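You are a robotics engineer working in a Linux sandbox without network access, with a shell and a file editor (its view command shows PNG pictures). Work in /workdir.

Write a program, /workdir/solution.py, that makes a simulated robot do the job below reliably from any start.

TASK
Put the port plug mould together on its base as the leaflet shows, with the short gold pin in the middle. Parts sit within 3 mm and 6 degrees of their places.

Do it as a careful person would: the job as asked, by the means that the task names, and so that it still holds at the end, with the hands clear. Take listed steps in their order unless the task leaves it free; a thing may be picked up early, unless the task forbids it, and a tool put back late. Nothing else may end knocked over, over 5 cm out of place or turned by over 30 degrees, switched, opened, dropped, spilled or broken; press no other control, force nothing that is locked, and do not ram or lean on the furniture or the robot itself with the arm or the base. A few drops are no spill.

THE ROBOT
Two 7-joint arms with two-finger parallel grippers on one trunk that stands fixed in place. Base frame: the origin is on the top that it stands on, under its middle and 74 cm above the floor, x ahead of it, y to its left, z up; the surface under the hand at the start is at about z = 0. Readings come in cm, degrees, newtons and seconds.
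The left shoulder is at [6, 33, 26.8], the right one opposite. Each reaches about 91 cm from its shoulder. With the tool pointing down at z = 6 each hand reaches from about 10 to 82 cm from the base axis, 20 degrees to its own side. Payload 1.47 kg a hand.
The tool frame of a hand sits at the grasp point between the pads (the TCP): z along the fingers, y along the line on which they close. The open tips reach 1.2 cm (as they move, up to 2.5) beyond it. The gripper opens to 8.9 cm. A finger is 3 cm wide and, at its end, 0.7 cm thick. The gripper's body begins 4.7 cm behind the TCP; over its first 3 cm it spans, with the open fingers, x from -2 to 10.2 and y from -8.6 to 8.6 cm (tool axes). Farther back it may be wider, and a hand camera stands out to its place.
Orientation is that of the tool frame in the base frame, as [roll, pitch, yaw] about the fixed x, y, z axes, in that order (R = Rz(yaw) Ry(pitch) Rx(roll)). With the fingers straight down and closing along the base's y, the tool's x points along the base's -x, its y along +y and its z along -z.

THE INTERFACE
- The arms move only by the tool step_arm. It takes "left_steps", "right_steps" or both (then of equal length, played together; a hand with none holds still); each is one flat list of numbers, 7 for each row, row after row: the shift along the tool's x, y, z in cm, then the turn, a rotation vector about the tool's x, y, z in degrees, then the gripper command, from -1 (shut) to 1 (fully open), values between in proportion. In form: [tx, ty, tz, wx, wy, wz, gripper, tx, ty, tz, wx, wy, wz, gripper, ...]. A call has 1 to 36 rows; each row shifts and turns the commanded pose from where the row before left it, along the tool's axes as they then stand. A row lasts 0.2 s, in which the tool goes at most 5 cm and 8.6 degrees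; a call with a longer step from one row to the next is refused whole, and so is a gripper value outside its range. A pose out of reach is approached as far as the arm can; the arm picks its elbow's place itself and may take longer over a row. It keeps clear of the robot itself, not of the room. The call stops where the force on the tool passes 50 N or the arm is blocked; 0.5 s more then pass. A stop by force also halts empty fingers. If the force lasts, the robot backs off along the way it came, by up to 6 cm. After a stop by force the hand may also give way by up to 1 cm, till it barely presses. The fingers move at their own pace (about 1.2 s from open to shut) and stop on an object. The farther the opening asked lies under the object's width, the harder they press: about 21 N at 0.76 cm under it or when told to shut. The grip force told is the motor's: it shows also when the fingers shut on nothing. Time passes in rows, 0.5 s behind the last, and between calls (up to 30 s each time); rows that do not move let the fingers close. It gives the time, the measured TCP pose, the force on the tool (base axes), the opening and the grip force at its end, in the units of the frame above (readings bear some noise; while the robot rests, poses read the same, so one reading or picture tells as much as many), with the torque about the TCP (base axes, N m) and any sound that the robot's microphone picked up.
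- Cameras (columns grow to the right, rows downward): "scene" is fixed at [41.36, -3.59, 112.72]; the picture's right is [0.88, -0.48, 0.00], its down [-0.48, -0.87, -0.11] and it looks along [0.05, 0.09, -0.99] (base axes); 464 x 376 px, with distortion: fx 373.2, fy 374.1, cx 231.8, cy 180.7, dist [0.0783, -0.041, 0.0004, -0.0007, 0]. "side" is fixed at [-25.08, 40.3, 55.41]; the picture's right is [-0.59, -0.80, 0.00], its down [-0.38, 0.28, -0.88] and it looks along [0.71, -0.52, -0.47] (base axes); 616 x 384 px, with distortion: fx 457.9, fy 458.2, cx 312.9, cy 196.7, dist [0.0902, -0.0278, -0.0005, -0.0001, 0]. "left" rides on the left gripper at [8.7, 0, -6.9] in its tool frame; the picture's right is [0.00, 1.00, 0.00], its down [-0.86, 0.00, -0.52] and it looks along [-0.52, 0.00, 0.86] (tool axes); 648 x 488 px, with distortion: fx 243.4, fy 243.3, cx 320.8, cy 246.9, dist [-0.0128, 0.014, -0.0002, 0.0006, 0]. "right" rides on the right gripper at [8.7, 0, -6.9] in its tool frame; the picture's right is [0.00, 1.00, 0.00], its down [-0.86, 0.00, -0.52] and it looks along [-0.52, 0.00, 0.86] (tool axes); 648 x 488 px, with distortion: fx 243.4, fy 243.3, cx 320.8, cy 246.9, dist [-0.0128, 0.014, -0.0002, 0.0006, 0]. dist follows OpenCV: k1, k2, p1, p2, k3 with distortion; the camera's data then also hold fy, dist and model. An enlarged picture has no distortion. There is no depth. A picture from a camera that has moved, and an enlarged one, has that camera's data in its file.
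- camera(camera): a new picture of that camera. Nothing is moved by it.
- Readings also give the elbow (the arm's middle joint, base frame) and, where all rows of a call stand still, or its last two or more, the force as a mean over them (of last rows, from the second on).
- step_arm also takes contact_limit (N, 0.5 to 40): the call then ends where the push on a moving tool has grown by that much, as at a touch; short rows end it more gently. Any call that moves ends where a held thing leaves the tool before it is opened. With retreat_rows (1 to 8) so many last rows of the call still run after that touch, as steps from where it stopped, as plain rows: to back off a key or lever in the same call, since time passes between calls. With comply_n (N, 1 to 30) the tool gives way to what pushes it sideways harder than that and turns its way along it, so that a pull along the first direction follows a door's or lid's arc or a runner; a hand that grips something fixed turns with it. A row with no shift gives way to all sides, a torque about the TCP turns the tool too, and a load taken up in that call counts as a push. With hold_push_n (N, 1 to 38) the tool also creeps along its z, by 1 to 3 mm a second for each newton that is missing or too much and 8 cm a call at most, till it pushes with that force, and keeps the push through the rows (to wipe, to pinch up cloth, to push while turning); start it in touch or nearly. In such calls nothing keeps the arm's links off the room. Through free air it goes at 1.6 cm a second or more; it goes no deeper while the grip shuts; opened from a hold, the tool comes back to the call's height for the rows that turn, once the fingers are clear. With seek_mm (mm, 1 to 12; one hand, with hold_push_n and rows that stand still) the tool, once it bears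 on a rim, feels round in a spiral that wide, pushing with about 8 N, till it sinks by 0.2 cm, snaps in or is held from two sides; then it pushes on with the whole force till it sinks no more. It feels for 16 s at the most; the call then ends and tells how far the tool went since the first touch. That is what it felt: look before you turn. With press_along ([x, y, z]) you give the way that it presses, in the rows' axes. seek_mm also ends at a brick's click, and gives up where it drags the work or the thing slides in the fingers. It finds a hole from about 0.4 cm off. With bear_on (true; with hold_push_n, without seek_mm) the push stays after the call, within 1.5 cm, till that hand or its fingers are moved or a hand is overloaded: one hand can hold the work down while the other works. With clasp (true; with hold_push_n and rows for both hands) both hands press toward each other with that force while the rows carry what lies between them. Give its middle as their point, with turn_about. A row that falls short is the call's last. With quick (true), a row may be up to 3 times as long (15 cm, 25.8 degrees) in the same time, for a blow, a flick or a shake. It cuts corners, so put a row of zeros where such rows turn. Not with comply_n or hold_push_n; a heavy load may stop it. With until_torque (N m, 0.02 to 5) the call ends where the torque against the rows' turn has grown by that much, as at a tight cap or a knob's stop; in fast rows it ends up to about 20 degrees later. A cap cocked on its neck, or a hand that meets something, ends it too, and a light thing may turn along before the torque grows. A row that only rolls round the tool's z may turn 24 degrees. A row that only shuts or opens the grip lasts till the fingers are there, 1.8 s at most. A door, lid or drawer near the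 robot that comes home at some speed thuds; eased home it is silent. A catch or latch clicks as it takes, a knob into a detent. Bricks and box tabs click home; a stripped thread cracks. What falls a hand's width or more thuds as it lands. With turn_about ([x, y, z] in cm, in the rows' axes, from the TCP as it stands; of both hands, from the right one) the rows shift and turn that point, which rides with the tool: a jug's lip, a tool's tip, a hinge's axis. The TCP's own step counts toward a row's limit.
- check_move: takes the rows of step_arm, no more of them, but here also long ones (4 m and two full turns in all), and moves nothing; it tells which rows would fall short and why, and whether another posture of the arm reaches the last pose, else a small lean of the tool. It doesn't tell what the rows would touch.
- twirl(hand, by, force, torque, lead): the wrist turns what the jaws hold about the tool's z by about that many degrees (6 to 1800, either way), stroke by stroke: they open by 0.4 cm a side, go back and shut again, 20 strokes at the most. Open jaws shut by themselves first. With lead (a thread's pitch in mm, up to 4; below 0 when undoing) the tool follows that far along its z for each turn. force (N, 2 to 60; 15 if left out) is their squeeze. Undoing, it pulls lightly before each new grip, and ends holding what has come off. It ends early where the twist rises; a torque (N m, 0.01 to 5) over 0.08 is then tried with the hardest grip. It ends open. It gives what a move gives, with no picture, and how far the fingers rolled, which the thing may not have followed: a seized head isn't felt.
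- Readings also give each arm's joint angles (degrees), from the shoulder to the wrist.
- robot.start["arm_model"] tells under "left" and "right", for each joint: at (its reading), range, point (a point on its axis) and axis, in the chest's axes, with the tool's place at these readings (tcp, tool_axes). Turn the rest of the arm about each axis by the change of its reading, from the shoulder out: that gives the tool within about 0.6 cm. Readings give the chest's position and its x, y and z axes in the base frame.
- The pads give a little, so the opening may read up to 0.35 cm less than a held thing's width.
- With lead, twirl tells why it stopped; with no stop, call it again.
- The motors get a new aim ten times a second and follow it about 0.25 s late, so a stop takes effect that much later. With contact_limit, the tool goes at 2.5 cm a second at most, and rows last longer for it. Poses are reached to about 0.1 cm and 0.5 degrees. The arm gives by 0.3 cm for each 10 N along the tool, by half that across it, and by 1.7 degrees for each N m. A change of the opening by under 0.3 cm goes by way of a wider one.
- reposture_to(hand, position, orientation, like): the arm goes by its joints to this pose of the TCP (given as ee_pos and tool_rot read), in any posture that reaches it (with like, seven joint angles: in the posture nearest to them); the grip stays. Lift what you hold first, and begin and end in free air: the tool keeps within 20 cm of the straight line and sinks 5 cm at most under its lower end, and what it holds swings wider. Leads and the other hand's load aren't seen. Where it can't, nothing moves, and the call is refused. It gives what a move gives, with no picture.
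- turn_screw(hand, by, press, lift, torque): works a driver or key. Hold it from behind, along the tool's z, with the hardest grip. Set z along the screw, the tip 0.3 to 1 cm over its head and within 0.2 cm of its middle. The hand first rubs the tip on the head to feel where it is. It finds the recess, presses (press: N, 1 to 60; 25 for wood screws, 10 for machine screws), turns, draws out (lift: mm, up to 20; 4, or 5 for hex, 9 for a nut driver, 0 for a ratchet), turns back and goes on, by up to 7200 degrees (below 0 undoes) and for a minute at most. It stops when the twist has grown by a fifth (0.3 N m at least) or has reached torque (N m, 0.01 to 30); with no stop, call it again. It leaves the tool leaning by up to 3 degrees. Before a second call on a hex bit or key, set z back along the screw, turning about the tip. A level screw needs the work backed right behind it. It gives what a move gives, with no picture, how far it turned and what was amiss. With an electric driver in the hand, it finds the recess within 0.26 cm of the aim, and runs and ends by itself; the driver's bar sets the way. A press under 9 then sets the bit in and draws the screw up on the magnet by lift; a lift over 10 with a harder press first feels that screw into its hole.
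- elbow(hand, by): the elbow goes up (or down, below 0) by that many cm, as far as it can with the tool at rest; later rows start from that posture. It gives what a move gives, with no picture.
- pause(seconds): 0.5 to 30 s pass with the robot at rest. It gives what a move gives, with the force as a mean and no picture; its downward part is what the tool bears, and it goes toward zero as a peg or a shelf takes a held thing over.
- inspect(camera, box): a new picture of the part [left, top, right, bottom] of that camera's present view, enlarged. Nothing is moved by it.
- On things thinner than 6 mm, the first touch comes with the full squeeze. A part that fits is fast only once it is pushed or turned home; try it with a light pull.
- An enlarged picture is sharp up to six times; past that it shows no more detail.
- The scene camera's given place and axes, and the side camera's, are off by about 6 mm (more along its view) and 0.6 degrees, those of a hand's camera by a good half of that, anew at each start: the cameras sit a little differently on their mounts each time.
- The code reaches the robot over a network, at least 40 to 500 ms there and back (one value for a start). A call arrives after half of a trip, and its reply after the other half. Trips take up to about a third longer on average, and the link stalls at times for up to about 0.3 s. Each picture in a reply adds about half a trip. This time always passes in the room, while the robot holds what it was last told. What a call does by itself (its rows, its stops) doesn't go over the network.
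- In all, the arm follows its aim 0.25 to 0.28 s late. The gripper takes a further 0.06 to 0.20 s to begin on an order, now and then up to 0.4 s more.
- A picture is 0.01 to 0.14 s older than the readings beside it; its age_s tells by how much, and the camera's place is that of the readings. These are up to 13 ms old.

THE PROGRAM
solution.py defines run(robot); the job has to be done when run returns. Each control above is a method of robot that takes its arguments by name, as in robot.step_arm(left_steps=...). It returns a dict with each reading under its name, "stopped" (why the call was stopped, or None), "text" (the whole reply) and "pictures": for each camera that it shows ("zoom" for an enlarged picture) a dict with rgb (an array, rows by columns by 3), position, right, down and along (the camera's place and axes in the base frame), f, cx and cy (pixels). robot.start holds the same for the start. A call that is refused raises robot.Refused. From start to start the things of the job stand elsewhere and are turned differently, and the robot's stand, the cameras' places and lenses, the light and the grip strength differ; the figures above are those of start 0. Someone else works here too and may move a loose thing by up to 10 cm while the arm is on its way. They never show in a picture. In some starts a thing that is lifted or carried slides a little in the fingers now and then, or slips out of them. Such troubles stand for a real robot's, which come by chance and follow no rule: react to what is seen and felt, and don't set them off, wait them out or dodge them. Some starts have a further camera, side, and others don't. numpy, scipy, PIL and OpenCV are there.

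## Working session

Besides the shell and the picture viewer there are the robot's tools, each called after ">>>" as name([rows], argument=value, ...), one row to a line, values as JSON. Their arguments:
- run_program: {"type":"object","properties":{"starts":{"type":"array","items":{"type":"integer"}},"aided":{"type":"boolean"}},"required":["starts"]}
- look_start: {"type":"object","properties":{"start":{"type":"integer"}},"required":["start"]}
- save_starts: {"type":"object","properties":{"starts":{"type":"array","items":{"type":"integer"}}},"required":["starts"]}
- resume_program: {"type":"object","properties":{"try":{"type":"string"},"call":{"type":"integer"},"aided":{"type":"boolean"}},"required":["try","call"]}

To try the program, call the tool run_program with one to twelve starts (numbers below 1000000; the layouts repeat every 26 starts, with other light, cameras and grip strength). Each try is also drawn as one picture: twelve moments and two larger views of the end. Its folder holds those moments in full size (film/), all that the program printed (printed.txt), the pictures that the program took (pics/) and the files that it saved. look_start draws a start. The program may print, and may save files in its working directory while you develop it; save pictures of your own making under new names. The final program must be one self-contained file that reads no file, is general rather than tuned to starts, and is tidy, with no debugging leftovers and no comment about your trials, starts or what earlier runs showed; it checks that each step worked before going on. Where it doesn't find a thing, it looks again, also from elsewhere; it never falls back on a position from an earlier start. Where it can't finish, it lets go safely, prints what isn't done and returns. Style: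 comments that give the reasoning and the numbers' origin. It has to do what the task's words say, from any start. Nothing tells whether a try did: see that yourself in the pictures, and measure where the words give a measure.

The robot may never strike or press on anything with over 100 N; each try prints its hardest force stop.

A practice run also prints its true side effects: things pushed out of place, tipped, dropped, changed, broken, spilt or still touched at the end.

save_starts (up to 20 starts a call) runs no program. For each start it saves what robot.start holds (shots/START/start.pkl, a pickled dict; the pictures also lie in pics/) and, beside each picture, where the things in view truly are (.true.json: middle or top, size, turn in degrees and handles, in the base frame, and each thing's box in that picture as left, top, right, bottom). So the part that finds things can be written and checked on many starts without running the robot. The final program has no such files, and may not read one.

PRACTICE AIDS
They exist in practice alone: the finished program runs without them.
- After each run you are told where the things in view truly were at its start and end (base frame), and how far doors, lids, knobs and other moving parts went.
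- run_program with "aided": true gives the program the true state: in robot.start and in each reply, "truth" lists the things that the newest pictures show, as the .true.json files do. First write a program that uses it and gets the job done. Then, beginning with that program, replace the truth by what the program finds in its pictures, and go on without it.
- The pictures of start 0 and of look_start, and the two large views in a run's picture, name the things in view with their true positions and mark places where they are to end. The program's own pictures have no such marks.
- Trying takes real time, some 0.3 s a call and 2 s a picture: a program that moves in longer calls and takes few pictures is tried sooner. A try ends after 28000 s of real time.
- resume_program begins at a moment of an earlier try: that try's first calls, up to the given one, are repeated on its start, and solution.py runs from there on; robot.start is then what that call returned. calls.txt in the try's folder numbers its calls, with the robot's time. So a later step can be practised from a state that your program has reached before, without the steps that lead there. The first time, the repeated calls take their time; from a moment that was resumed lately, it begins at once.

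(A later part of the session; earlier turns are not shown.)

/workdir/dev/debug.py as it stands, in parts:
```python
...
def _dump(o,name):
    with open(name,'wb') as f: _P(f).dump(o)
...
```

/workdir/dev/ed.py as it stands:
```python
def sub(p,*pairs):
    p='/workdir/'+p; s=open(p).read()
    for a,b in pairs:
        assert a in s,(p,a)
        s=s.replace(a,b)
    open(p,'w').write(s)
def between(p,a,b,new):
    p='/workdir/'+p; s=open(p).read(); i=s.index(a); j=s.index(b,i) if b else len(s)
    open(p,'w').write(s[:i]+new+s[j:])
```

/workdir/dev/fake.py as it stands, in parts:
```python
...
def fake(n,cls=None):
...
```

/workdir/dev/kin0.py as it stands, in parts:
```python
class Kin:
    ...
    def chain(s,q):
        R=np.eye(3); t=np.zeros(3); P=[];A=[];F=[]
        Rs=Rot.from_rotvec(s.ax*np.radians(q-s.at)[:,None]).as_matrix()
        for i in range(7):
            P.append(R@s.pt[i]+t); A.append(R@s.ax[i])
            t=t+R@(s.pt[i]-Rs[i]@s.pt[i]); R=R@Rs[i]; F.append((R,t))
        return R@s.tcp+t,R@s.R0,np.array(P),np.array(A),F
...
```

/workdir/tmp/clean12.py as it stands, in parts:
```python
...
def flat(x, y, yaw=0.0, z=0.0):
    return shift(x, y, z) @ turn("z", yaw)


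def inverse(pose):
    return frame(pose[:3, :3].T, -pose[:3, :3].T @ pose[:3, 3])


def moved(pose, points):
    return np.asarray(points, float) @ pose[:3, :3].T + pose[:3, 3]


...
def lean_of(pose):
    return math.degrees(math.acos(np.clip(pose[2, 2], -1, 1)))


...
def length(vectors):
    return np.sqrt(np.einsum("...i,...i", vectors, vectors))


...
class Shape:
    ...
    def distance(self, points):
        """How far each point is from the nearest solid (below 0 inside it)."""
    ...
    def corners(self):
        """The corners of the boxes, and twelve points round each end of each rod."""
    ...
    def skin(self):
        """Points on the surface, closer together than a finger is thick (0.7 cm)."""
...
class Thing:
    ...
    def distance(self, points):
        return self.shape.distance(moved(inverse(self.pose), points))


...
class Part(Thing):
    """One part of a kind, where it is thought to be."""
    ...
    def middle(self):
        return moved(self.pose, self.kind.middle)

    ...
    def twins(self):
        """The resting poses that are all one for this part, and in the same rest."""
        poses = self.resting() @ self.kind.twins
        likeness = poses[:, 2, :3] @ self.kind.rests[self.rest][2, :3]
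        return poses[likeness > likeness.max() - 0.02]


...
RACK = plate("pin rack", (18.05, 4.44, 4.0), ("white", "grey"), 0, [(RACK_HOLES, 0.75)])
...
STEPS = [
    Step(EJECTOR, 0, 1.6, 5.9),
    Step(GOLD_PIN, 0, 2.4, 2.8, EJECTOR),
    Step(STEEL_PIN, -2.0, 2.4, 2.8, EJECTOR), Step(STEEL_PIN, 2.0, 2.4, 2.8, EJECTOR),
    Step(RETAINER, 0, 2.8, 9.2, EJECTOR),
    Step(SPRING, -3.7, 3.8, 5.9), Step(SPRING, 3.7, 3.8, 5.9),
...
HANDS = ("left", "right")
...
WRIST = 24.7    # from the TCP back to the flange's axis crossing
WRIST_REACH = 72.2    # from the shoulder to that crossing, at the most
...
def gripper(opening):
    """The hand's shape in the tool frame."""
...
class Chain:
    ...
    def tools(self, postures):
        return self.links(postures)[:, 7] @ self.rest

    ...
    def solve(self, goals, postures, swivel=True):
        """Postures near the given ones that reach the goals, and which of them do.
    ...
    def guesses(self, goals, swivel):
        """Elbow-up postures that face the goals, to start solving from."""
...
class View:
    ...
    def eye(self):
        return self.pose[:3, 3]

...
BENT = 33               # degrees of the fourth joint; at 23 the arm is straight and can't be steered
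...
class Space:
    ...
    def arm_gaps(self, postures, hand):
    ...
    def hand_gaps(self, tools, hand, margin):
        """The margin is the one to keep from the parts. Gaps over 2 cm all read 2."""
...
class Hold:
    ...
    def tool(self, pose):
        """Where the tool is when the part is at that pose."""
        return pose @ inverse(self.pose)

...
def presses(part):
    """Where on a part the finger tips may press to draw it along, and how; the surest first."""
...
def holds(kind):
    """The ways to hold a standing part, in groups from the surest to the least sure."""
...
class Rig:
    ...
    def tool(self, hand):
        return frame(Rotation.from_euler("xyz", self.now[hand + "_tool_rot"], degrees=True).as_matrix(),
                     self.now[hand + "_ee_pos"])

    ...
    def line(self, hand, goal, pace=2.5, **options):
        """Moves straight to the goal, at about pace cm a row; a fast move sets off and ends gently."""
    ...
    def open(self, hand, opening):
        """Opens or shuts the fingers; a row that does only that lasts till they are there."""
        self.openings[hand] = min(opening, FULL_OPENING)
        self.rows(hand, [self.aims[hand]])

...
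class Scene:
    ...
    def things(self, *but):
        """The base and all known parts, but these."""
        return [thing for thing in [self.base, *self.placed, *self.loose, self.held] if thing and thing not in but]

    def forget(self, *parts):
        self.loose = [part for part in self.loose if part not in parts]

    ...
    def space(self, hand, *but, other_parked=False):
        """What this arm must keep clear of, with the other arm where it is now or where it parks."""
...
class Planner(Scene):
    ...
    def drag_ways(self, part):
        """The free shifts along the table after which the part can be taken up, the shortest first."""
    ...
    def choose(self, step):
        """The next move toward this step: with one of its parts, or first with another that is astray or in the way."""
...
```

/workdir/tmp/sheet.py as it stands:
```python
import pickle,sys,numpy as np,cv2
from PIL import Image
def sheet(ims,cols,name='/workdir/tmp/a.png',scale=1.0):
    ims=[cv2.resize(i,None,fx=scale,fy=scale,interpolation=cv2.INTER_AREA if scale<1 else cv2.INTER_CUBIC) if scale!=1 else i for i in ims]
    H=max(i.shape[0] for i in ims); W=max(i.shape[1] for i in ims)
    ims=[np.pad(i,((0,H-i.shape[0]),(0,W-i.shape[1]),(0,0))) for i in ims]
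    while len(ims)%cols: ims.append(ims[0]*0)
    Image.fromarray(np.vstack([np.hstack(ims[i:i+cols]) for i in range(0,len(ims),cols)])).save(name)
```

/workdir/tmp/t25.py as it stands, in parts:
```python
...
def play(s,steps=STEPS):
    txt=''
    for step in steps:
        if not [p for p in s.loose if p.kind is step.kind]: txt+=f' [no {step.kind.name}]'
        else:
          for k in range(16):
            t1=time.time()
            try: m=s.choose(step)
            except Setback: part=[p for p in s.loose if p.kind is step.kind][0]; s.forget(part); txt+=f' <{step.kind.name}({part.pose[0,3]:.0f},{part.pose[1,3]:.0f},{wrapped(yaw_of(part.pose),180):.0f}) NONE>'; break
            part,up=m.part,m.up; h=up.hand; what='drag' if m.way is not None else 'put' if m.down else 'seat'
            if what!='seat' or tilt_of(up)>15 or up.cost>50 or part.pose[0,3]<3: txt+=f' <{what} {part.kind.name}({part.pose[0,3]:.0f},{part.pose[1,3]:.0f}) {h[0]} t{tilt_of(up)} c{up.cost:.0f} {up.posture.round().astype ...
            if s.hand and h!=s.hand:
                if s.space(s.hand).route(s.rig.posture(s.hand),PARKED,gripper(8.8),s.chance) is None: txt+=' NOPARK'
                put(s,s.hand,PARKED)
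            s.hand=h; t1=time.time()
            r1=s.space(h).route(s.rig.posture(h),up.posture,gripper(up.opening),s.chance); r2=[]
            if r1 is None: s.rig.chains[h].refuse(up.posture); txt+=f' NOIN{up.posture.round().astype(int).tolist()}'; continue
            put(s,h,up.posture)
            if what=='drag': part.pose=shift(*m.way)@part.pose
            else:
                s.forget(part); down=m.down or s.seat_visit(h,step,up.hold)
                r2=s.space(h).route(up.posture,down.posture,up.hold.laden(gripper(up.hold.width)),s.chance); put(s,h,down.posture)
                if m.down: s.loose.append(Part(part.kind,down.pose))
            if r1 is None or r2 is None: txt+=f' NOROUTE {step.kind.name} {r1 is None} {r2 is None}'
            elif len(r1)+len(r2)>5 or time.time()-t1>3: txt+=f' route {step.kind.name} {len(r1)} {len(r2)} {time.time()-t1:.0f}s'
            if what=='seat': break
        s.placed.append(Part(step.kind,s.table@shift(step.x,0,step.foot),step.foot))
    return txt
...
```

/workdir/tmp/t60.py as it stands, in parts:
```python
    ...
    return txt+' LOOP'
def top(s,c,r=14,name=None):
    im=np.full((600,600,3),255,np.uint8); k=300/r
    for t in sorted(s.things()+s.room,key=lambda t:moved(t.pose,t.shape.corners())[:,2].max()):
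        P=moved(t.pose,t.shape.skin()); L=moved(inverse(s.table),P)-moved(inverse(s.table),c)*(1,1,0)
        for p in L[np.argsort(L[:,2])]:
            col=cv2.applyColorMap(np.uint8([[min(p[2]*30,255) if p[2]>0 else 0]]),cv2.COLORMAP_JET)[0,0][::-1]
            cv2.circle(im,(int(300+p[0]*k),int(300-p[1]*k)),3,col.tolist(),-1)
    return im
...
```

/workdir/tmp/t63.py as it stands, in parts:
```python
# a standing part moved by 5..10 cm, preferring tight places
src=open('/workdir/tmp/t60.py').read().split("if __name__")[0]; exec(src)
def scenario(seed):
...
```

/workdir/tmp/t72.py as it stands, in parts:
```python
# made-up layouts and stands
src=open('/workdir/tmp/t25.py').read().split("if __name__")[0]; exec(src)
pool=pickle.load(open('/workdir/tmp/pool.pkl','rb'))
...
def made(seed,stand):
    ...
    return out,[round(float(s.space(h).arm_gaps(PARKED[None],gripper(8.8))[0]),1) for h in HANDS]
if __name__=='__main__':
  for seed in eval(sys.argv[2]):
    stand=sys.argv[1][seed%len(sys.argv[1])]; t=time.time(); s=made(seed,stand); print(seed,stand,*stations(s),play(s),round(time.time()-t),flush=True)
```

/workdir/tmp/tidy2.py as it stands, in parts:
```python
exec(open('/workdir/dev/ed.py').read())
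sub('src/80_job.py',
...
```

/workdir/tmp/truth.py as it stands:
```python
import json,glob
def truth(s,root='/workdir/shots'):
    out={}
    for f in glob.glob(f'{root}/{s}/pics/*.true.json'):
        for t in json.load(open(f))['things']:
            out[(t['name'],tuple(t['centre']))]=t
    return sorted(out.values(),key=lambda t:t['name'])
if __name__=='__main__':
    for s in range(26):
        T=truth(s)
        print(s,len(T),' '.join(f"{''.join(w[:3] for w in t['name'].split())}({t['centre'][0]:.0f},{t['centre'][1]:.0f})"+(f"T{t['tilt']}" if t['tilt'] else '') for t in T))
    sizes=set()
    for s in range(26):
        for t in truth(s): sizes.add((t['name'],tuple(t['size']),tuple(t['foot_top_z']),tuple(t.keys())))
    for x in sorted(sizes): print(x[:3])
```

```bash
cd /workdir; export OMP_NUM_THREADS=1; python3 - <<'EOF'
exec(open('/workdir/dev/ed.py').read())
sub('tmp/t25.py',("            try: m=s.choose(step)\n            except Setback: part=[p for p in s.loose if p.kind is step.kind][0]; s.forget(part);","            was=list(s.loose)\n            try: m=s.choose(step)\n            except Setback: part=[p for p in was if p not in s.loose][0]; s.stuck=(list(was),list(s.placed),part);"))
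EOF
cat > tmp/t73.py <<'EOF'
exec(open('/workdir/tmp/t72.py').read().split("if __name__=='__main__':\n  for seed")[0])
src=open('/workdir/tmp/t60.py').read(); exec(src[src.index('def top('):src.index("if __name__")])
ims=[]
for a in sys.argv[1:]:
    s=made(int(a[1:]),a[0]); print(a,play(s))
    if hasattr(s,'stuck'):
        s.loose,s.placed,p=s.stuck; sk=moved(p.pose,p.shape.skin())
        print(p.middle,moved(inverse(s.table),p.middle),[(h,length(c.shoulder[:2]-p.middle[:2]).round(1)) for h,c in s.rig.chains.items()],[round(t.distance(sk).min(),1) for t in s.room],sorted((round(t.distance(sk).min(),1),t.kind.name) for t in s.things(p))[:3])
        ims.append(top(s,p.middle,25))
if ims: sheet(ims,min(3,len(ims)),scale=0.75)
EOF
python3 tmp/t73.py a20 j116 | sed 's/\[[-0-9, ]\{16,\}\] //g'; grep -n "def sheet" -A6 dev/lib.py
```

```text
a20  <drag ejector plate(82,-17) r t25 c3 2s> <put ejector plate(80,-12) r t30 c4 1s> <sprue bush(15,-27,9) NONE>
[ 15.182 -27.449   2.3  ] [34.318 27.949  2.3  ] [('left', np.float64(61.1)), ('right', np.float64(10.7))] [np.float64(7.0), np.float64(6.1), np.float64(25.1)] [(np.float64(17.4), 'locating ring'), (np.float64(23.5), 'pin rack'), (np.float64(32.5), 'base')]
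j116  <put ejector plate(82,20) l t30 c2 0s> <put core plate(77,-12) r t15 c2 21s> <retainer plate(90,-19,73) NONE> <seat cover plate(78,-2) l t30 c2 0s>
[ 90.257 -19.105   0.5  ] [-35.257  19.605   0.5  ] [('left', np.float64(99.1)), ('right', np.float64(85.4))] [np.float64(8.7), np.float64(8.7), np.float64(81.8)] [(np.float64(7.6), 'cover plate'), (np.float64(22.3), 'cavity plate'), (np.float64(25.8), 'base')]
```

```bash
cd /workdir; export OMP_NUM_THREADS=1; sed -i "s/print(seed,stand,\*stations(s),play(s)/print(seed,stand,play(s)/" tmp/t72.py
(timeout 560 python3 tmp/t72.py aacbdeaca "range(21,150)" > tmp/o72a.txt 2>&1 &) ; timeout 560 python3 tmp/t72.py aacbdeaca "range(200,350)" > tmp/o72b.txt 2>&1; sleep 2; cat tmp/o72[ab].txt | wc -l; sed 's/\[[-0-9, ]\{16,\}\] //g' tmp/o72a.txt tmp/o72b.txt | grep "NO\|Error\|c1[0-9][0-9]\| [0-9]\{3\}$" | cut -c1-420
```

```text
85
24 a  <drag ejector plate(79,-24) r t25 c3 0s> <drag retainer plate(89,-17) r t45 c4 2s> <sprue bush(17,-29,-20) NONE> 32
31 d  <drag ejector plate(4,-14) l t25 c4 5s> <put retainer plate(0,17) l t30 c104 3s> NOIN<drag retainer plate(0,17) l t25 c11 17s> <seat spring(49,-7) r t22 c2 1s> <put spacer block(80,11) l t15 c1 2s> 58
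34 c  <seat gold pin(85,17) l t30 c1 0s> <seat ejector pin(90,19) l t45 c3 0s> <seat spacer block(79,-5) l t30 c3 0s> <spacer block(73,30,-58) NONE> 39
205 c  <gold pin(88,6,11) NONE> <seat ejector pin(83,5) l t30 c1 0s> <ejector pin(92,7,11) NONE> <seat spring(79,-1) r t32 c3 1s> <put spacer block(89,-15) r t45 c3 0s> <put sprue bush(85,30) l t30 c4 1s> 21
214 c  <put retainer plate(12,-18) r t30 c12 1s> <spacer block(87,-1,-1) NONE> 17
218 c  <spacer block(86,25,-8) NONE> <put sprue bush(77,-7) r t15 c1 2s> 16
233 a  <core plate(82,-25,84) NONE> <drag cover plate(86,-6) r t45 c4 1s> <seat cover plate(80,-5) r t45 c3 1s> 22
```

```bash
cd /workdir; export OMP_NUM_THREADS=1; grep -n "sheet" dev/lib.py | head -3; cat > tmp/t74.py <<'EOF'
exec(open('/workdir/tmp/t72.py').read().split("if __name__=='__main__':\n  for seed")[0])
for a in sys.argv[1:]:
    s=made(int(a[1:]),a[0]); play(s)
    if hasattr(s,'stuck'):
        loose,placed,p=s.stuck; _dump(dict(loose=[p]+[q for q in loose if q is not p],placed=placed,a=a),f'/workdir/tmp/stuck/{a}.pkl')
EOF
mkdir -p tmp/stuck; cat dev/lib.py | head -30; (python3 tmp/t74.py a20 a24 c34 j116 &  python3 tmp/t74.py c205 c214 c218 a233; wait); ls tmp/stuck
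```

```text
6:from sheet import sheet
import glob,sys,pickle,time,os
sys.path.insert(0,'/workdir/tmp')
from PIL import Image
for _f in sorted(glob.glob('/workdir/src/[1-8]*.py')): exec(compile(open(_f).read(),_f,'exec'))
from truth import truth
from sheet import sheet
np.set_printoptions(precision=3,suppress=True,linewidth=170)
def draw(view,things,others=(),im=None,scale=1):
    if im is None: im=cv2.resize(view.rgb,None,fx=scale,fy=scale,interpolation=cv2.INTER_CUBIC)
    for t in things:
        P,uv,n=outline(t,view,[o for o in others if o is not t])
        if not len(P): continue
        g,f=nearest_edges(view,uv,n,2)
        for p,o in zip((uv+0.5)*scale-0.5,f&(abs(g)<1.2)): cv2.circle(im,(int(p[0]*16),int(p[1]*16)),14,(0,255,0) if o else (255,0,255),-1,cv2.LINE_AA,4)
    return im
def fit_dims(make,dims,free,pose,views,loose,others=(),reach=0.15,rounds=6,per_view=False):
    """alternate pose fit and linear dims fit (joint GN with numeric jacobian)"""
    dims=dict(dims); poses=[pose.copy() for v in views]
    for it in range(rounds):
        R=[];G=[];W=[]; nv=len(views); nd=len(free)
        for k,v in enumerate(views):
            pose=poses[k]; sh=make(**dims); eye=moved(inverse(pose),v.eye); L,_=sh.edges(eye); A=moved(pose,L)
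            P,uv,n=outline(Thing(sh,pose),v,others)
            idx=np.array([np.argmin(length(A-p)) for p in P])
            w=max(2,reach*v.zoom_at(pose[:3,3])*0.6**it); g,f=nearest_edges(v,uv,n,w)
            pull=np.einsum('ni,nij->nj',n,v.flow(P)); row=np.zeros((len(P),nd+6*nv))
            for j,name in enumerate(free):
                for e in (1e-4,-1e-4):
                    d=dict(dims); d[name]+=e; L2=make(**d).edges(eye)[0]
                    if len(L2)==len(L): breakTraceback (most recent call last):
  File "/workdir/tmp/t74.py", line 5, in <module>
    loose,placed,p=s.stuck; _dump(dict(loose=[p]+[q for q in loose if q is not p],placed=placed,a=a),f'/workdir/tmp/stuck/{a}.pkl')
                            ^^^^^
NameError: name '_dump' is not defined
Traceback (most recent call last):
  File "/workdir/tmp/t74.py", line 5, in <module>
    loose,placed,p=s.stuck; _dump(dict(loose=[p]+[q for q in loose if q is not p],placed=placed,a=a),f'/workdir/tmp/stuck/{a}.pkl')
                            ^^^^^
NameError: name '_dump' is not defined
```

```bash
cd /workdir; export OMP_NUM_THREADS=1; python3 - <<'EOF'
s=open('/workdir/tmp/t72.py').read()
s=s.replace("if __name__=='__main__':\n  for seed","""KINDS={k.name:k for k in [RACK]+[st.kind for st in STEPS]}
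def keep(s,a):
    if hasattr(s,'stuck'):
        loose,placed,p=s.stuck; f=lambda L:[(q.kind.name,q.pose,q.foot) for q in L]
        pickle.dump((f([p]+[q for q in loose if q is not p]),f(placed)),open(f'/workdir/tmp/stuck/{a}.pkl','wb'))
def stuck(a):
    s=made(int(a[1:]),a[0]); s.loose,s.placed=([Part(KINDS[k],T,f) for k,T,f in L] for L in pickle.load(open(f'/workdir/tmp/stuck/{a}.pkl','rb')))
    return s,s.loose[0]
if __name__=='__main__':
  for seed""").replace("round(time.time()-t),flush=True)","round(time.time()-t),flush=True); keep(s,stand+str(seed))")
open('/workdir/tmp/t72.py','w').write(s)
s=open('/workdir/tmp/t25.py').read().replace("s.stuck=(list(was),list(s.placed),part);","s.__dict__.setdefault('stuck',(list(was),list(s.placed),part));")
open('/workdir/tmp/t25.py','w').write(s)
EOF
cat > tmp/t74.py <<'EOF'
exec(open('/workdir/tmp/t72.py').read().split("if __name__=='__main__':\n  for seed")[0])
for a in sys.argv[1:]:
    s=made(int(a[1:]),a[0]); play(s); keep(s,a)
EOF
cat > tmp/t75.py <<'EOF'
exec(open('/workdir/tmp/t72.py').read().split("if __name__=='__main__':\n  for seed")[0])
def plan_view(s,p):
    im=np.full((400,560,3),255,np.uint8); T=inverse(s.table); px=lambda P:np.rint(np.column_stack([280+P[:,0]*4.4,220-P[:,1]*4.4])).astype(np.int32)
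    for t in s.room+s.things():
        P=moved(T@t.pose,t.shape.corners()); cv2.fillConvexPoly(im,cv2.convexHull(px(P)),(255,0,0) if t is p else (150,150,150) if t in s.room else (0,0,255))
    for c in s.rig.chains.values(): cv2.circle(im,px(moved(T,c.shoulder[None]))[0].tolist(),28,(0,150,0),-1)
    cv2.line(im,(0,4),(560,4),(0,0,0),2); return im
if __name__=='__main__':
  ims=[]
  for a in sys.argv[1:]:
    s,p=stuck(a); sk=moved(p.pose,p.shape.skin()); im=plan_view(s,p); cv2.putText(im,a+' '+p.kind.name,(5,390),0,0.7,(0,0,0),2); ims.append(im)
    print(a,p.kind.name,moved(inverse(s.table),p.middle).round(1),'far',[float(length(c.shoulder[:2]-p.middle[:2]).round(1)) for h,c in s.rig.chains.items()],'room',[float(round(t.distance(sk).min(),1)) for t in s.room],sorted((float(round(t.distance(sk).min(),1)),t.kind.name) for t in s.things(p))[:2])
  sheet(ims,3,scale=0.8)
EOF
(python3 tmp/t74.py a20 a24 c34 j116 &  python3 tmp/t74.py c205 c214 c218 a233; wait); python3 tmp/t75.py $(ls tmp/stuck | sed 's/.pkl//'); cat tmp/sheet.py
```

```text
a20 sprue bush [34.3 27.9  2.3] far [61.1, 10.7] room [7.0, 6.1, 25.1] [(17.4, 'locating ring'), (23.5, 'pin rack')]
a233 core plate [-32.5  25.5   0.9] far [95.6, 76.4] room [5.7, 5.4, 74.3] [(6.5, 'cover plate'), (21.3, 'cavity plate')]
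a24 sprue bush [32.1 29.2  2.3] far [62.7, 12.1] room [4.9, 4.6, 27.0] [(12.8, 'pin rack'), (31.8, 'base')]
c205 gold pin [37.1  6.6  5.4] far [85.9, 90.4] room [26.4, 26.4, 79.8] [(-1.4, 'pin rack'), (3.1, 'ejector pin')]
c214 spacer block [36.  -1.   2.3] far [87.6, 86.5] room [26.2, 26.2, 77.9] [(7.3, 'pin rack'), (16.0, 'sprue bush')]
c218 spacer block [35.7 25.1  2.3] far [80.7, 98.8] room [5.8, 5.8, 79.7] [(11.8, 'pin rack'), (29.1, 'sprue bush')]
c34 spacer block [22.1 30.7  2.3] far [66.6, 91.8] room [4.5, 2.5, 68.0] [(1.8, 'locating ring'), (12.3, 'pin rack')]
j116 retainer plate [-35.3  19.6   0.5] far [99.1, 85.4] room [8.7, 8.7, 81.8] [(7.6, 'cover plate'), (22.3, 'cavity plate')]
import pickle,sys,numpy as np,cv2
from PIL import Image
def sheet(ims,cols,name='/workdir/tmp/a.png',scale=1.0):
    ims=[cv2.resize(i,None,fx=scale,fy=scale,interpolation=cv2.INTER_AREA if scale<1 else cv2.INTER_CUBIC) if scale!=1 else i for i in ims]
    H=max(i.shape[0] for i in ims); W=max(i.shape[1] for i in ims)
    ims=[np.pad(i,((0,H-i.shape[0]),(0,W-i.shape[1]),(0,0))) for i in ims]
    while len(ims)%cols: ims.append(ims[0]*0)
    Image.fromarray(np.vstack([np.hstack(ims[i:i+cols]) for i in range(0,len(ims),cols)])).save(name)
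```

View /workdir/tmp/a.png

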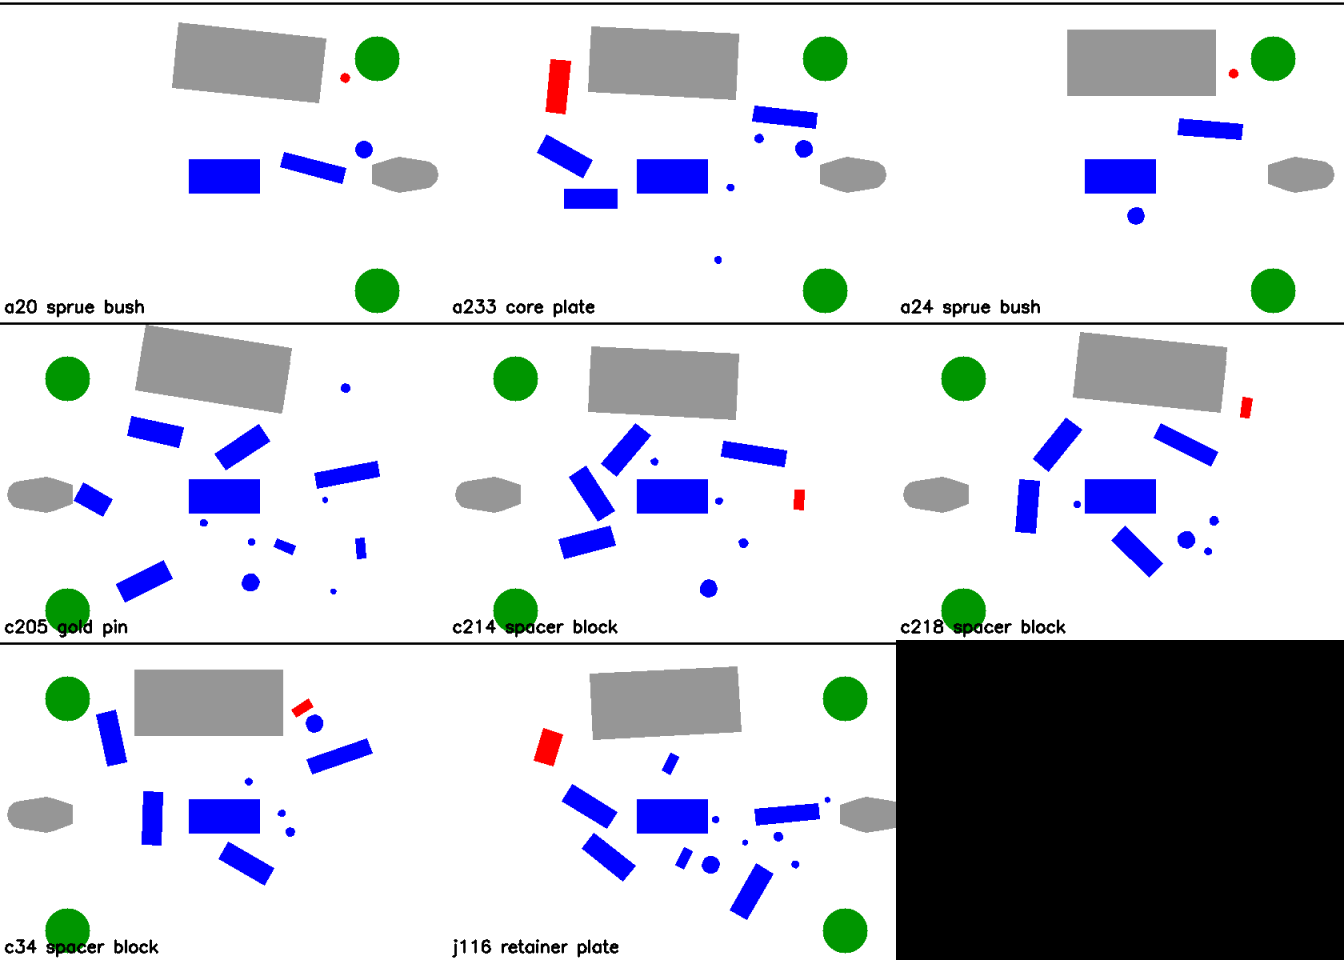

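```bash
cd /workdir; export OMP_NUM_THREADS=1; cat > tmp/t76.py <<'EOF'
exec(open('/workdir/tmp/t75.py').read().split("if __name__=='__main__':\n  ims")[0])
ims=[]; far={}
for n in range(26):
    s=fake(n); im=plan_view(s,None); cv2.putText(im,str(n),(5,390),0,1.2,(0,0,0),2); ims.append(im)
    sh=np.array([c.shoulder[:2] for c in s.rig.chains.values()])
    for p in s.loose: far.setdefault(p.kind.name,[]).append(length(sh-p.middle[:2]).min())
for k,v in far.items(): print(k,np.sort(v)[-5:].round(1),np.sort(v)[:3].round(1))
sheet(ims,6,scale=0.45)
EOF
python3 tmp/t76.py
```

```text
cavity plate [63.3 70.8 71.3 72.  85.7] [17.  20.3 24. ]
core insert [65.1 67.7 68.6 69.5 74. ] [18.5 20.  20.9]
core plate [65.7 66.1 67.3 74.3 77.2] [21.2 25.4 28.6]
cover plate [70.9 72.1 72.8 73.3 83.1] [24.6 27.7 31.6]
ejector pin [68.1 68.3 68.6 71.2 75.7] [22.2 22.6 22.6]
ejector plate [80.5 81.  81.6 83.3 85.4] [13.4 17.6 20.2]
locating ring [61.7 79.9 80.7 81.8 83.8] [12.4 16.4 19.8]
retainer plate [83.  83.7 85.6 86.2 86.3] [14.6 19.6 20.1]
spring [75.3 80.5 81.  84.2 84.5] [13.  13.3 14.2]
spacer block [68.5 71.2 71.6 74.4 77.6] [11.3 13.2 14.4]
sprue bush [54.3 57.  59.6 63.9 72.3] [11.  14.3 16.9]
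gold pin [63.6 64.  65.6 67.1 71.3] [24.4 24.9 25.8]
pin rack [65.9 66.2 67.5 69.2 73.5] [23.4 23.5 24.4]
```

View /workdir/tmp/a.png

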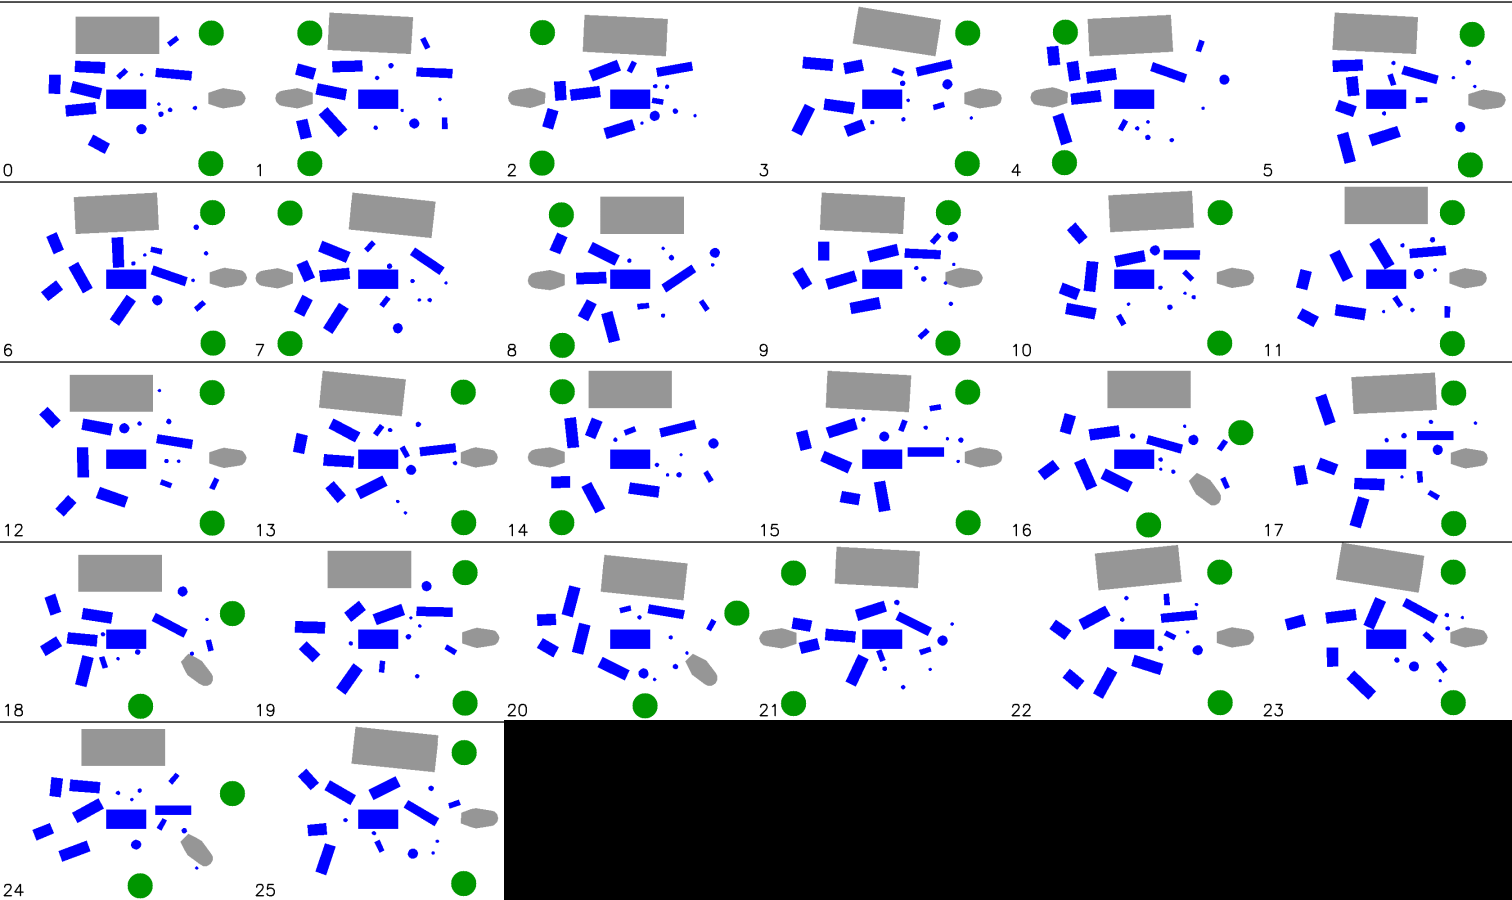

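```bash
cd /workdir; export OMP_NUM_THREADS=1; cat > tmp/t77.py <<'EOF'
exec(open('/workdir/tmp/t72.py').read().split("if __name__=='__main__':\n  for seed")[0])
def probe(s,p,hand,hold,poses,opening,but):
    sp=s.space(hand,*but,other_parked=True); tools=np.array([hold.tool(q) for q in poses]); sh=gripper(opening)
    d=length(tools[:, :3, 3] - WRIST * tools[:, :3, 2] - sp.chain.shoulder); tools=tools[d<WRIST_REACH]
    if not len(tools): return None
    g=sp.hand_gaps(tools,sh,0.1)
    which=np.arange(300)%len(tools); gs=sp.chain.guesses(tools[which],0)+s.chance.normal(size=(300,7))*(35,25,50,20,80,40,60)
    q,ok=sp.chain.solve(tools[which],gs); ok&=(q[:,3]>BENT-6)
    if not ok.any(): return f'd{d.min():.0f} hand{g.max():.1f} noIK'
    q,which=q[ok],which[ok]; a=sp.arm_gaps(q,sh); sc=np.min([a,g[which],(q[:,3]-BENT-1)/4],0); i=sc.argmax()
    return f'{"OK " if sc[i]>0 else ""}d{d.min():.0f} hand{g[which[i]]:.1f}/{g.max():.1f} arm{a[i]:.1f} q{q[i].round().astype(int).tolist()}'
for a in sys.argv[1:]:
    s,p=stuck(a); print('==',a,p.kind.name)
    for hand in HANDS:
        for grp in holds(p.kind):
            for hold in grp:
                r=probe(s,p,hand,hold,p.twins(),hold.width+0.9,[p])
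                if r: print(' ',hand[0],'w',hold.width,'t',round(180-lean_of(hold.tool(p.pose))),r)
        best=[]
        for spot,hold in presses(p):
            r=probe(s,p,hand,hold,[flat(*spot[:2],y,spot[2]+.3) for y in range(0,360,10)],hold.width,[])
            if r and 'noIK' not in r: print('  press',hand[0],moved(inverse(p.pose),spot).round(1),'t',round(180-lean_of(hold.tool(np.eye(4)))),r)
    if list(presses(p)): print('  ways',[w.round(1).tolist() for w in itertools.islice(s.drag_ways(p),5)])
EOF
(python3 tmp/t77.py a20 a24 c34 c205 > tmp/o77a.txt 2>&1 &  python3 tmp/t77.py c214 c218 a233 j116 > tmp/o77b.txt 2>&1; wait); cat tmp/o77[ab].txt
```

```text
== a20 sprue bush
  l w 2.6 t 0 d61 hand-3.5/-3.5 arm-3.3 q[107, 43, -33, 90, 27, 54, 90]
  l w 2.6 t 15 d55 hand-2.0/-2.0 arm-0.9 q[-62, -39, 139, 106, 50, 37, -49]
  l w 2.6 t 15 d55 hand-1.3/-1.3 arm1.3 q[72, 33, 8, 105, 13, 33, 122]
  l w 2.6 t 30 d48 hand-1.6/-1.6 arm2.1 q[59, 31, 21, 122, -5, 1, -17]
  l w 2.6 t 30 d48 hand-1.6/-1.6 arm2.0 q[87, 29, -2, 117, 57, 8, 115]
  l w 2.6 t 45 d43 hand-1.5/-1.5 arm-1.0 q[96, 33, -13, 108, 161, 5, -153]
  l w 2.6 t 60 d40 hand-1.6/-1.6 arm2.0 q[32, 44, 48, 121, -167, 34, 138]
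  l w 2.6 t 22 d50 hand-1.3/-1.3 arm0.2 q[13, 110, 101, 114, -115, 88, -154]
  l w 2.6 t 32 d46 hand-0.9/-0.9 arm1.5 q[43, 34, 33, 118, -87, 10, -110]
  l w 2.6 t 37 d44 hand-0.9/-0.9 arm2.8 q[96, 32, -24, 126, -45, -19, 47]
  r w 2.6 t 0 d11 hand-0.4/0.2 arm-2.6 q[-5, -26, 23, 172, -162, -33, 37]
  r w 2.6 t 15 d5 hand-0.9/1.6 arm-1.2 q[116, -14, -48, 166, 153, -40, -5]
  r w 2.6 t 15 d5 hand-1.7/2.0 arm0.1 q[125, -16, -69, 163, 154, -42, -167]
  r w 2.6 t 30 d3 hand-1.3/2.0 arm-0.1 q[48, 12, 17, 153, 162, -45, -3]
  r w 2.6 t 30 d3 hand-1.8/2.0 arm-0.8 q[-12, -56, 71, 171, 41, 78, -47]
  r w 2.6 t 45 d9 hand-0.3/2.0 arm0.0 q[58, -15, 16, 171, -16, 66, 165]
  r w 2.6 t 60 d15 hand-0.2/2.0 arm-0.1 q[147, 16, -65, 161, -7, 69, 161]
  r w 2.6 t 22 d2 hand-2.5/2.0 arm-0.9 q[143, 104, -98, 169, 66, 119, -57]
  r w 2.6 t 32 d5 hand-1.8/2.0 arm1.0 q[47, -22, 6, 171, -8, 61, -12]
  r w 2.6 t 37 d7 hand-0.9/2.0 arm0.7 q[13, -29, 58, 170, 11, 63, 148]
== a24 sprue bush
  l w 2.6 t 0 d63 hand-2.0/-2.0 arm-1.1 q[91, 42, -15, 86, 12, 53, 98]
  l w 2.6 t 15 d56 hand-1.8/-1.8 arm2.0 q[78, 34, 0, 103, 15, 31, -44]
  l w 2.6 t 15 d56 hand-1.8/-1.8 arm2.0 q[46, 40, 36, 102, -25, 33, 163]
  l w 2.6 t 30 d50 hand-1.3/-1.3 arm3.1 q[57, 33, 21, 118, -6, 2, -17]
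  l w 2.6 t 30 d50 hand-1.3/-1.3 arm-0.3 q[117, 40, -41, 110, 82, 27, 103]
  l w 2.6 t 45 d45 hand-1.3/-1.3 arm1.6 q[86, 32, -5, 110, 122, 13, -130]
  l w 2.6 t 60 d42 hand-1.1/-1.1 arm0.4 q[108, 53, -34, 126, -11, -54, 32]
  l w 2.6 t 22 d52 hand-1.3/-1.3 arm2.3 q[63, 31, 15, 116, -2, 14, 162]
  l w 2.6 t 32 d47 hand-0.8/-0.8 arm1.9 q[78, 30, -1, 124, -15, -6, -167]
  l w 2.6 t 37 d46 hand-0.6/-0.6 arm3.1 q[87, 32, -15, 124, -37, -16, 36]
  r w 2.6 t 0 d13 hand-1.3/-0.8 arm-2.2 q[-17, -23, 27, 169, -161, -33, 56]
  r w 2.6 t 15 d6 hand-1.8/1.3 arm1.1 q[103, -7, -58, 160, 161, -39, -8]
  r w 2.6 t 15 d6 hand-2.1/1.3 arm1.5 q[118, -12, -82, 158, 161, -41, -167]
  r w 2.6 t 30 d1 hand-1.3/2.0 arm-1.5 q[162, -65, -94, 163, 119, -83, 50]
  r w 2.6 t 30 d1 hand-2.2/2.0 arm0.8 q[27, -26, 12, 173, -5, 62, -16]
  r w 2.6 t 45 d7 hand-0.6/2.0 arm0.0 q[27, -21, 45, 173, -10, 61, 153]
  r w 2.6 t 60 d14 hand-0.6/2.0 arm0.4 q[-15, -47, 106, 162, 21, 69, 131]
  r w 2.6 t 22 d2 hand-0.3/2.0 arm-2.4 q[-47, -102, 80, 170, -113, -87, 41]
  r w 2.6 t 32 d3 hand-0.9/2.0 arm-1.4 q[0, -52, 74, 172, 35, 67, -59]
  r w 2.6 t 37 d5 hand-0.8/2.0 arm2.1 q[35, -19, 25, 171, -11, 60, 159]
== c34 spacer block
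  l w 5.6 t 0 d67 hand-1.6/-1.6 arm-0.9 q[32, 63, -51, 69, 48, 69, 103]
  l w 2.6 t 0 d67 hand-1.6/-1.6 arm0.1 q[39, 94, -103, 67, 99, 100, 5]
  l w 2.6 t 0 d67 hand-1.6/-1.6 arm-1.3 q[21, 54, -30, 71, 28, 62, 21]
  l w 5.6 t 15 d63 hand-1.1/-1.1 arm2.4 q[17, 64, -23, 49, 8, 78, 124]
  l w 2.6 t 15 d61 hand-2.5/-2.5 arm-2.1 q[-17, 45, 28, 89, -42, 44, 62]
  l w 2.6 t 15 d61 hand-2.5/-2.5 arm1.0 q[52, 72, -72, 86, 69, 59, 4]
  l w 5.6 t 15 d63 hand-1.1/-1.1 arm2.8 q[23, 68, -40, 49, 25, 80, -62]
  l w 2.6 t 15 d61 hand-2.5/-2.5 arm-0.8 q[30, 46, -31, 91, 20, 37, -154]
  l w 2.6 t 15 d61 hand-2.5/-2.5 arm0.2 q[39, 52, -45, 89, 37, 42, -163]
  l w 5.6 t 30 d60 hand-2.7/-2.7 arm-4.5 q[36, 62, -61, 88, 90, 72, -107]
  l w 2.6 t 30 d56 hand-2.6/-2.6 arm0.7 q[8, 65, 12, 49, 139, -51, -115]
  l w 2.6 t 30 d56 hand-2.6/-2.6 arm-0.6 q[2, 38, 3, 100, -50, 25, 79]
  l w 5.6 t 30 d60 hand-2.7/-2.7 arm-4.5 q[38, 66, -66, 88, 94, 76, 73]
  l w 2.6 t 30 d56 hand-2.6/-2.6 arm-0.8 q[36, 44, -33, 104, 4, 16, -137]
  l w 2.6 t 30 d56 hand-2.6/-2.6 arm-1.0 q[30, 42, -28, 104, -9, 16, -128]
  l w 5.6 t 45 d59 hand-0.4/-0.4 arm-3.0 q[-12, 44, 6, 94, 63, 42, -115]
  l w 2.6 t 45 d53 hand-2.6/-2.6 arm0.6 q[-133, -51, 132, 110, -24, 0, 78]
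  l w 2.6 t 45 d53 hand-2.6/-2.6 arm-0.2 q[55, 58, -49, 109, 35, 1, 29]
  l w 5.6 t 60 d58 hand-0.3/-0.3 arm-6.2 q[-167, -53, 147, 93, 102, 73, -132]
  l w 2.6 t 60 d51 hand-2.7/-2.7 arm1.6 q[23, 42, -15, 104, -109, 32, 146]
  l w 2.6 t 60 d51 hand-2.7/-2.7 arm-0.2 q[-13, 44, 28, 107, -120, 52, 135]
  r w 2.6 t 60 d71 hand-2.7 noIK
  r w 2.6 t 60 d71 hand-2.7 noIK
== c205 gold pin
  l w 0.8 t 45 OK d68 hand0.1/0.8 arm5.0 q[27, 72, -16, 49, -3, 17, 26]
  l w 0.8 t 60 OK d64 hand0.0/0.0 arm2.6 q[14, 75, 20, 45, -97, 36, 95]
  l w 0.8 t 32 d71 hand-0.3/-0.1 arm6.4 q[20, 75, 0, 33, -13, 41, -157]
  l w 0.8 t 37 d69 hand-0.1/0.8 arm6.9 q[25, 71, -20, 45, 47, 35, -43]
  r w 0.8 t 60 d69 hand0.0 noIK
== c214 spacer block
  l w 5.6 t 45 d71 hand2.0 noIK
  l w 5.6 t 60 d69 hand2.0/2.0 arm-2.4 q[31, 90, -29, 27, -30, 15, 69]
  r w 5.6 t 45 d70 hand2.0 noIK
  r w 5.6 t 60 d68 hand2.0/2.0 arm-0.6 q[7, 89, 57, 39, -130, 40, 85]
== c218 spacer block
  l w 5.6 t 30 d68 hand-1.9/-1.9 arm-1.6 q[13, 64, -12, 60, 21, 28, -14]
  l w 5.6 t 30 d68 hand-1.9/-1.9 arm0.4 q[36, 98, -99, 56, 116, 66, 151]
  l w 5.6 t 45 d63 hand-2.8/-2.8 arm-0.6 q[16, 63, -9, 70, 52, 4, -44]
  l w 5.6 t 60 d60 hand-3.8/-3.8 arm-2.1 q[24, 68, -24, 61, 141, 9, -119]
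== a233 core plate
  press r [0.  0.  1.8] t 25 OK d66 hand0.3/0.3 arm7.0 q[32, 81, -62, 42, 43, 62, 52]
  press r [0.  0.  1.8] t 25 OK d66 hand0.3/0.3 arm2.6 q[20, 70, -21, 44, -3, 56, -114]
  press r [0.  0.  1.8] t 45 OK d58 hand0.2/0.2 arm6.0 q[41, 92, -79, 44, 40, 61, 72]
  press r [0.  0.  1.8] t 60 OK d55 hand0.2/0.2 arm0.3 q[19, 76, 6, 43, -72, 71, 112]
  press r [5.  0.  1.8] t 25 OK d67 hand0.3/0.3 arm0.7 q[12, 60, -4, 65, 6, 31, -4]
  press r [5.  0.  1.8] t 25 OK d67 hand0.3/0.3 arm2.4 q[28, 65, -31, 62, 42, 37, 160]
  press r [5.  0.  1.8] t 45 OK d60 hand0.3/0.3 arm6.4 q[31, 71, -26, 50, -24, 50, 89]
  press r [5.  0.  1.8] t 60 OK d56 hand0.3/0.3 arm1.5 q[19, 71, 10, 51, -80, 65, 114]
  press r [-5.  -0.   1.8] t 25 d65 hand-0.5/-0.5 arm2.9 q[29, 94, -100, 39, 80, 77, 53]
  press r [-5.  -0.   1.8] t 25 d65 hand-0.5/-0.5 arm4.1 q[27, 80, -59, 41, 38, 64, -121]
  press r [-5.  -0.   1.8] t 45 d58 hand-1.4/0.2 arm7.8 q[32, 70, -37, 59, -13, 47, 88]
  press r [-5.  -0.   1.8] t 60 d54 hand-1.8/-0.1 arm3.6 q[53, 86, -67, 76, 14, 28, 79]
  press r [-6.8 -2.1  1.8] t 52 d57 hand-0.3/-0.3 arm6.0 q[38, 85, -62, 53, 13, 48, 80]
  press r [-6.8 -2.1  1.8] t 60 d55 hand-0.7/-0.6 arm3.6 q[42, 90, -69, 54, 13, 47, 85]
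  press r [-6.8  2.1  1.8] t 52 d53 hand-1.9/-0.7 arm2.8 q[19, 67, -8, 54, -50, 65, 111]
  press r [-6.8  2.1  1.8] t 60 d51 hand-1.8/-0.2 arm3.6 q[30, 73, -28, 53, -38, 63, 111]
  press r [ 6.8 -2.1  1.8] t 52 OK d60 hand0.3/0.3 arm1.9 q[13, 64, 7, 62, -79, 41, 103]
  press r [ 6.8 -2.1  1.8] t 60 OK d58 hand0.3/0.3 arm1.0 q[28, 64, -16, 66, -73, 33, 114]
  press r [6.8 2.1 1.8] t 52 OK d56 hand0.3/0.3 arm2.2 q[53, 69, -51, 83, -6, 14, 75]
  press r [6.8 2.1 1.8] t 60 OK d54 hand0.2/0.3 arm1.1 q[29, 68, -7, 57, -64, 60, 115]
  ways []
== j116 retainer plate
  press r [-0.  0.  1.] t 45 OK d67 hand0.2/0.3 arm1.2 q[28, 82, -39, 45, 27, 20, 22]
  press r [-0.  0.  1.] t 60 OK d64 hand0.3/0.3 arm2.2 q[37, 86, -54, 54, 2, 10, 67]
  press r [2.2 0.  1. ] t 45 OK d67 hand0.3/0.3 arm2.5 q[31, 83, -47, 46, 25, 25, 36]
  press r [2.2 0.  1. ] t 60 OK d63 hand0.2/0.2 arm1.7 q[25, 78, -25, 46, -53, 30, 98]
  press r [-2.2  0.   1. ] t 45 OK d68 hand0.3/0.3 arm0.5 q[27, 85, -41, 38, 45, 21, 1]
  press r [-2.2  0.   1. ] t 60 OK d65 hand0.3/0.3 arm1.0 q[20, 80, -15, 40, -63, 26, 94]
  press r [-4.  -2.1  1. ] t 52 OK d65 hand0.3/0.3 arm1.4 q[37, 85, -49, 49, 94, 16, -44]
  press r [-4.  -2.1  1. ] t 60 OK d64 hand0.2/0.3 arm1.5 q[26, 78, -39, 53, -55, -7, 95]
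  press r [-4.   2.1  1. ] t 60 d67 hand0.2/0.2 arm-5.8 q[12, 93, -4, 27, 3, 0, 2]
  press r [ 4.  -2.1  1. ] t 52 OK d62 hand0.3/0.3 arm3.8 q[27, 77, -28, 46, -32, 39, 88]
  press r [ 4.  -2.1  1. ] t 60 OK d60 hand0.3/0.3 arm0.2 q[44, 95, -73, 52, 24, 33, 73]
  press r [4.  2.1 1. ] t 52 d66 hand-0.4/0.2 arm0.3 q[26, 81, -39, 49, 0, 15, 53]
  press r [4.  2.1 1. ] t 60 OK d64 hand0.2/0.2 arm2.8 q[33, 92, -63, 43, 11, 23, 69]
  ways []
```

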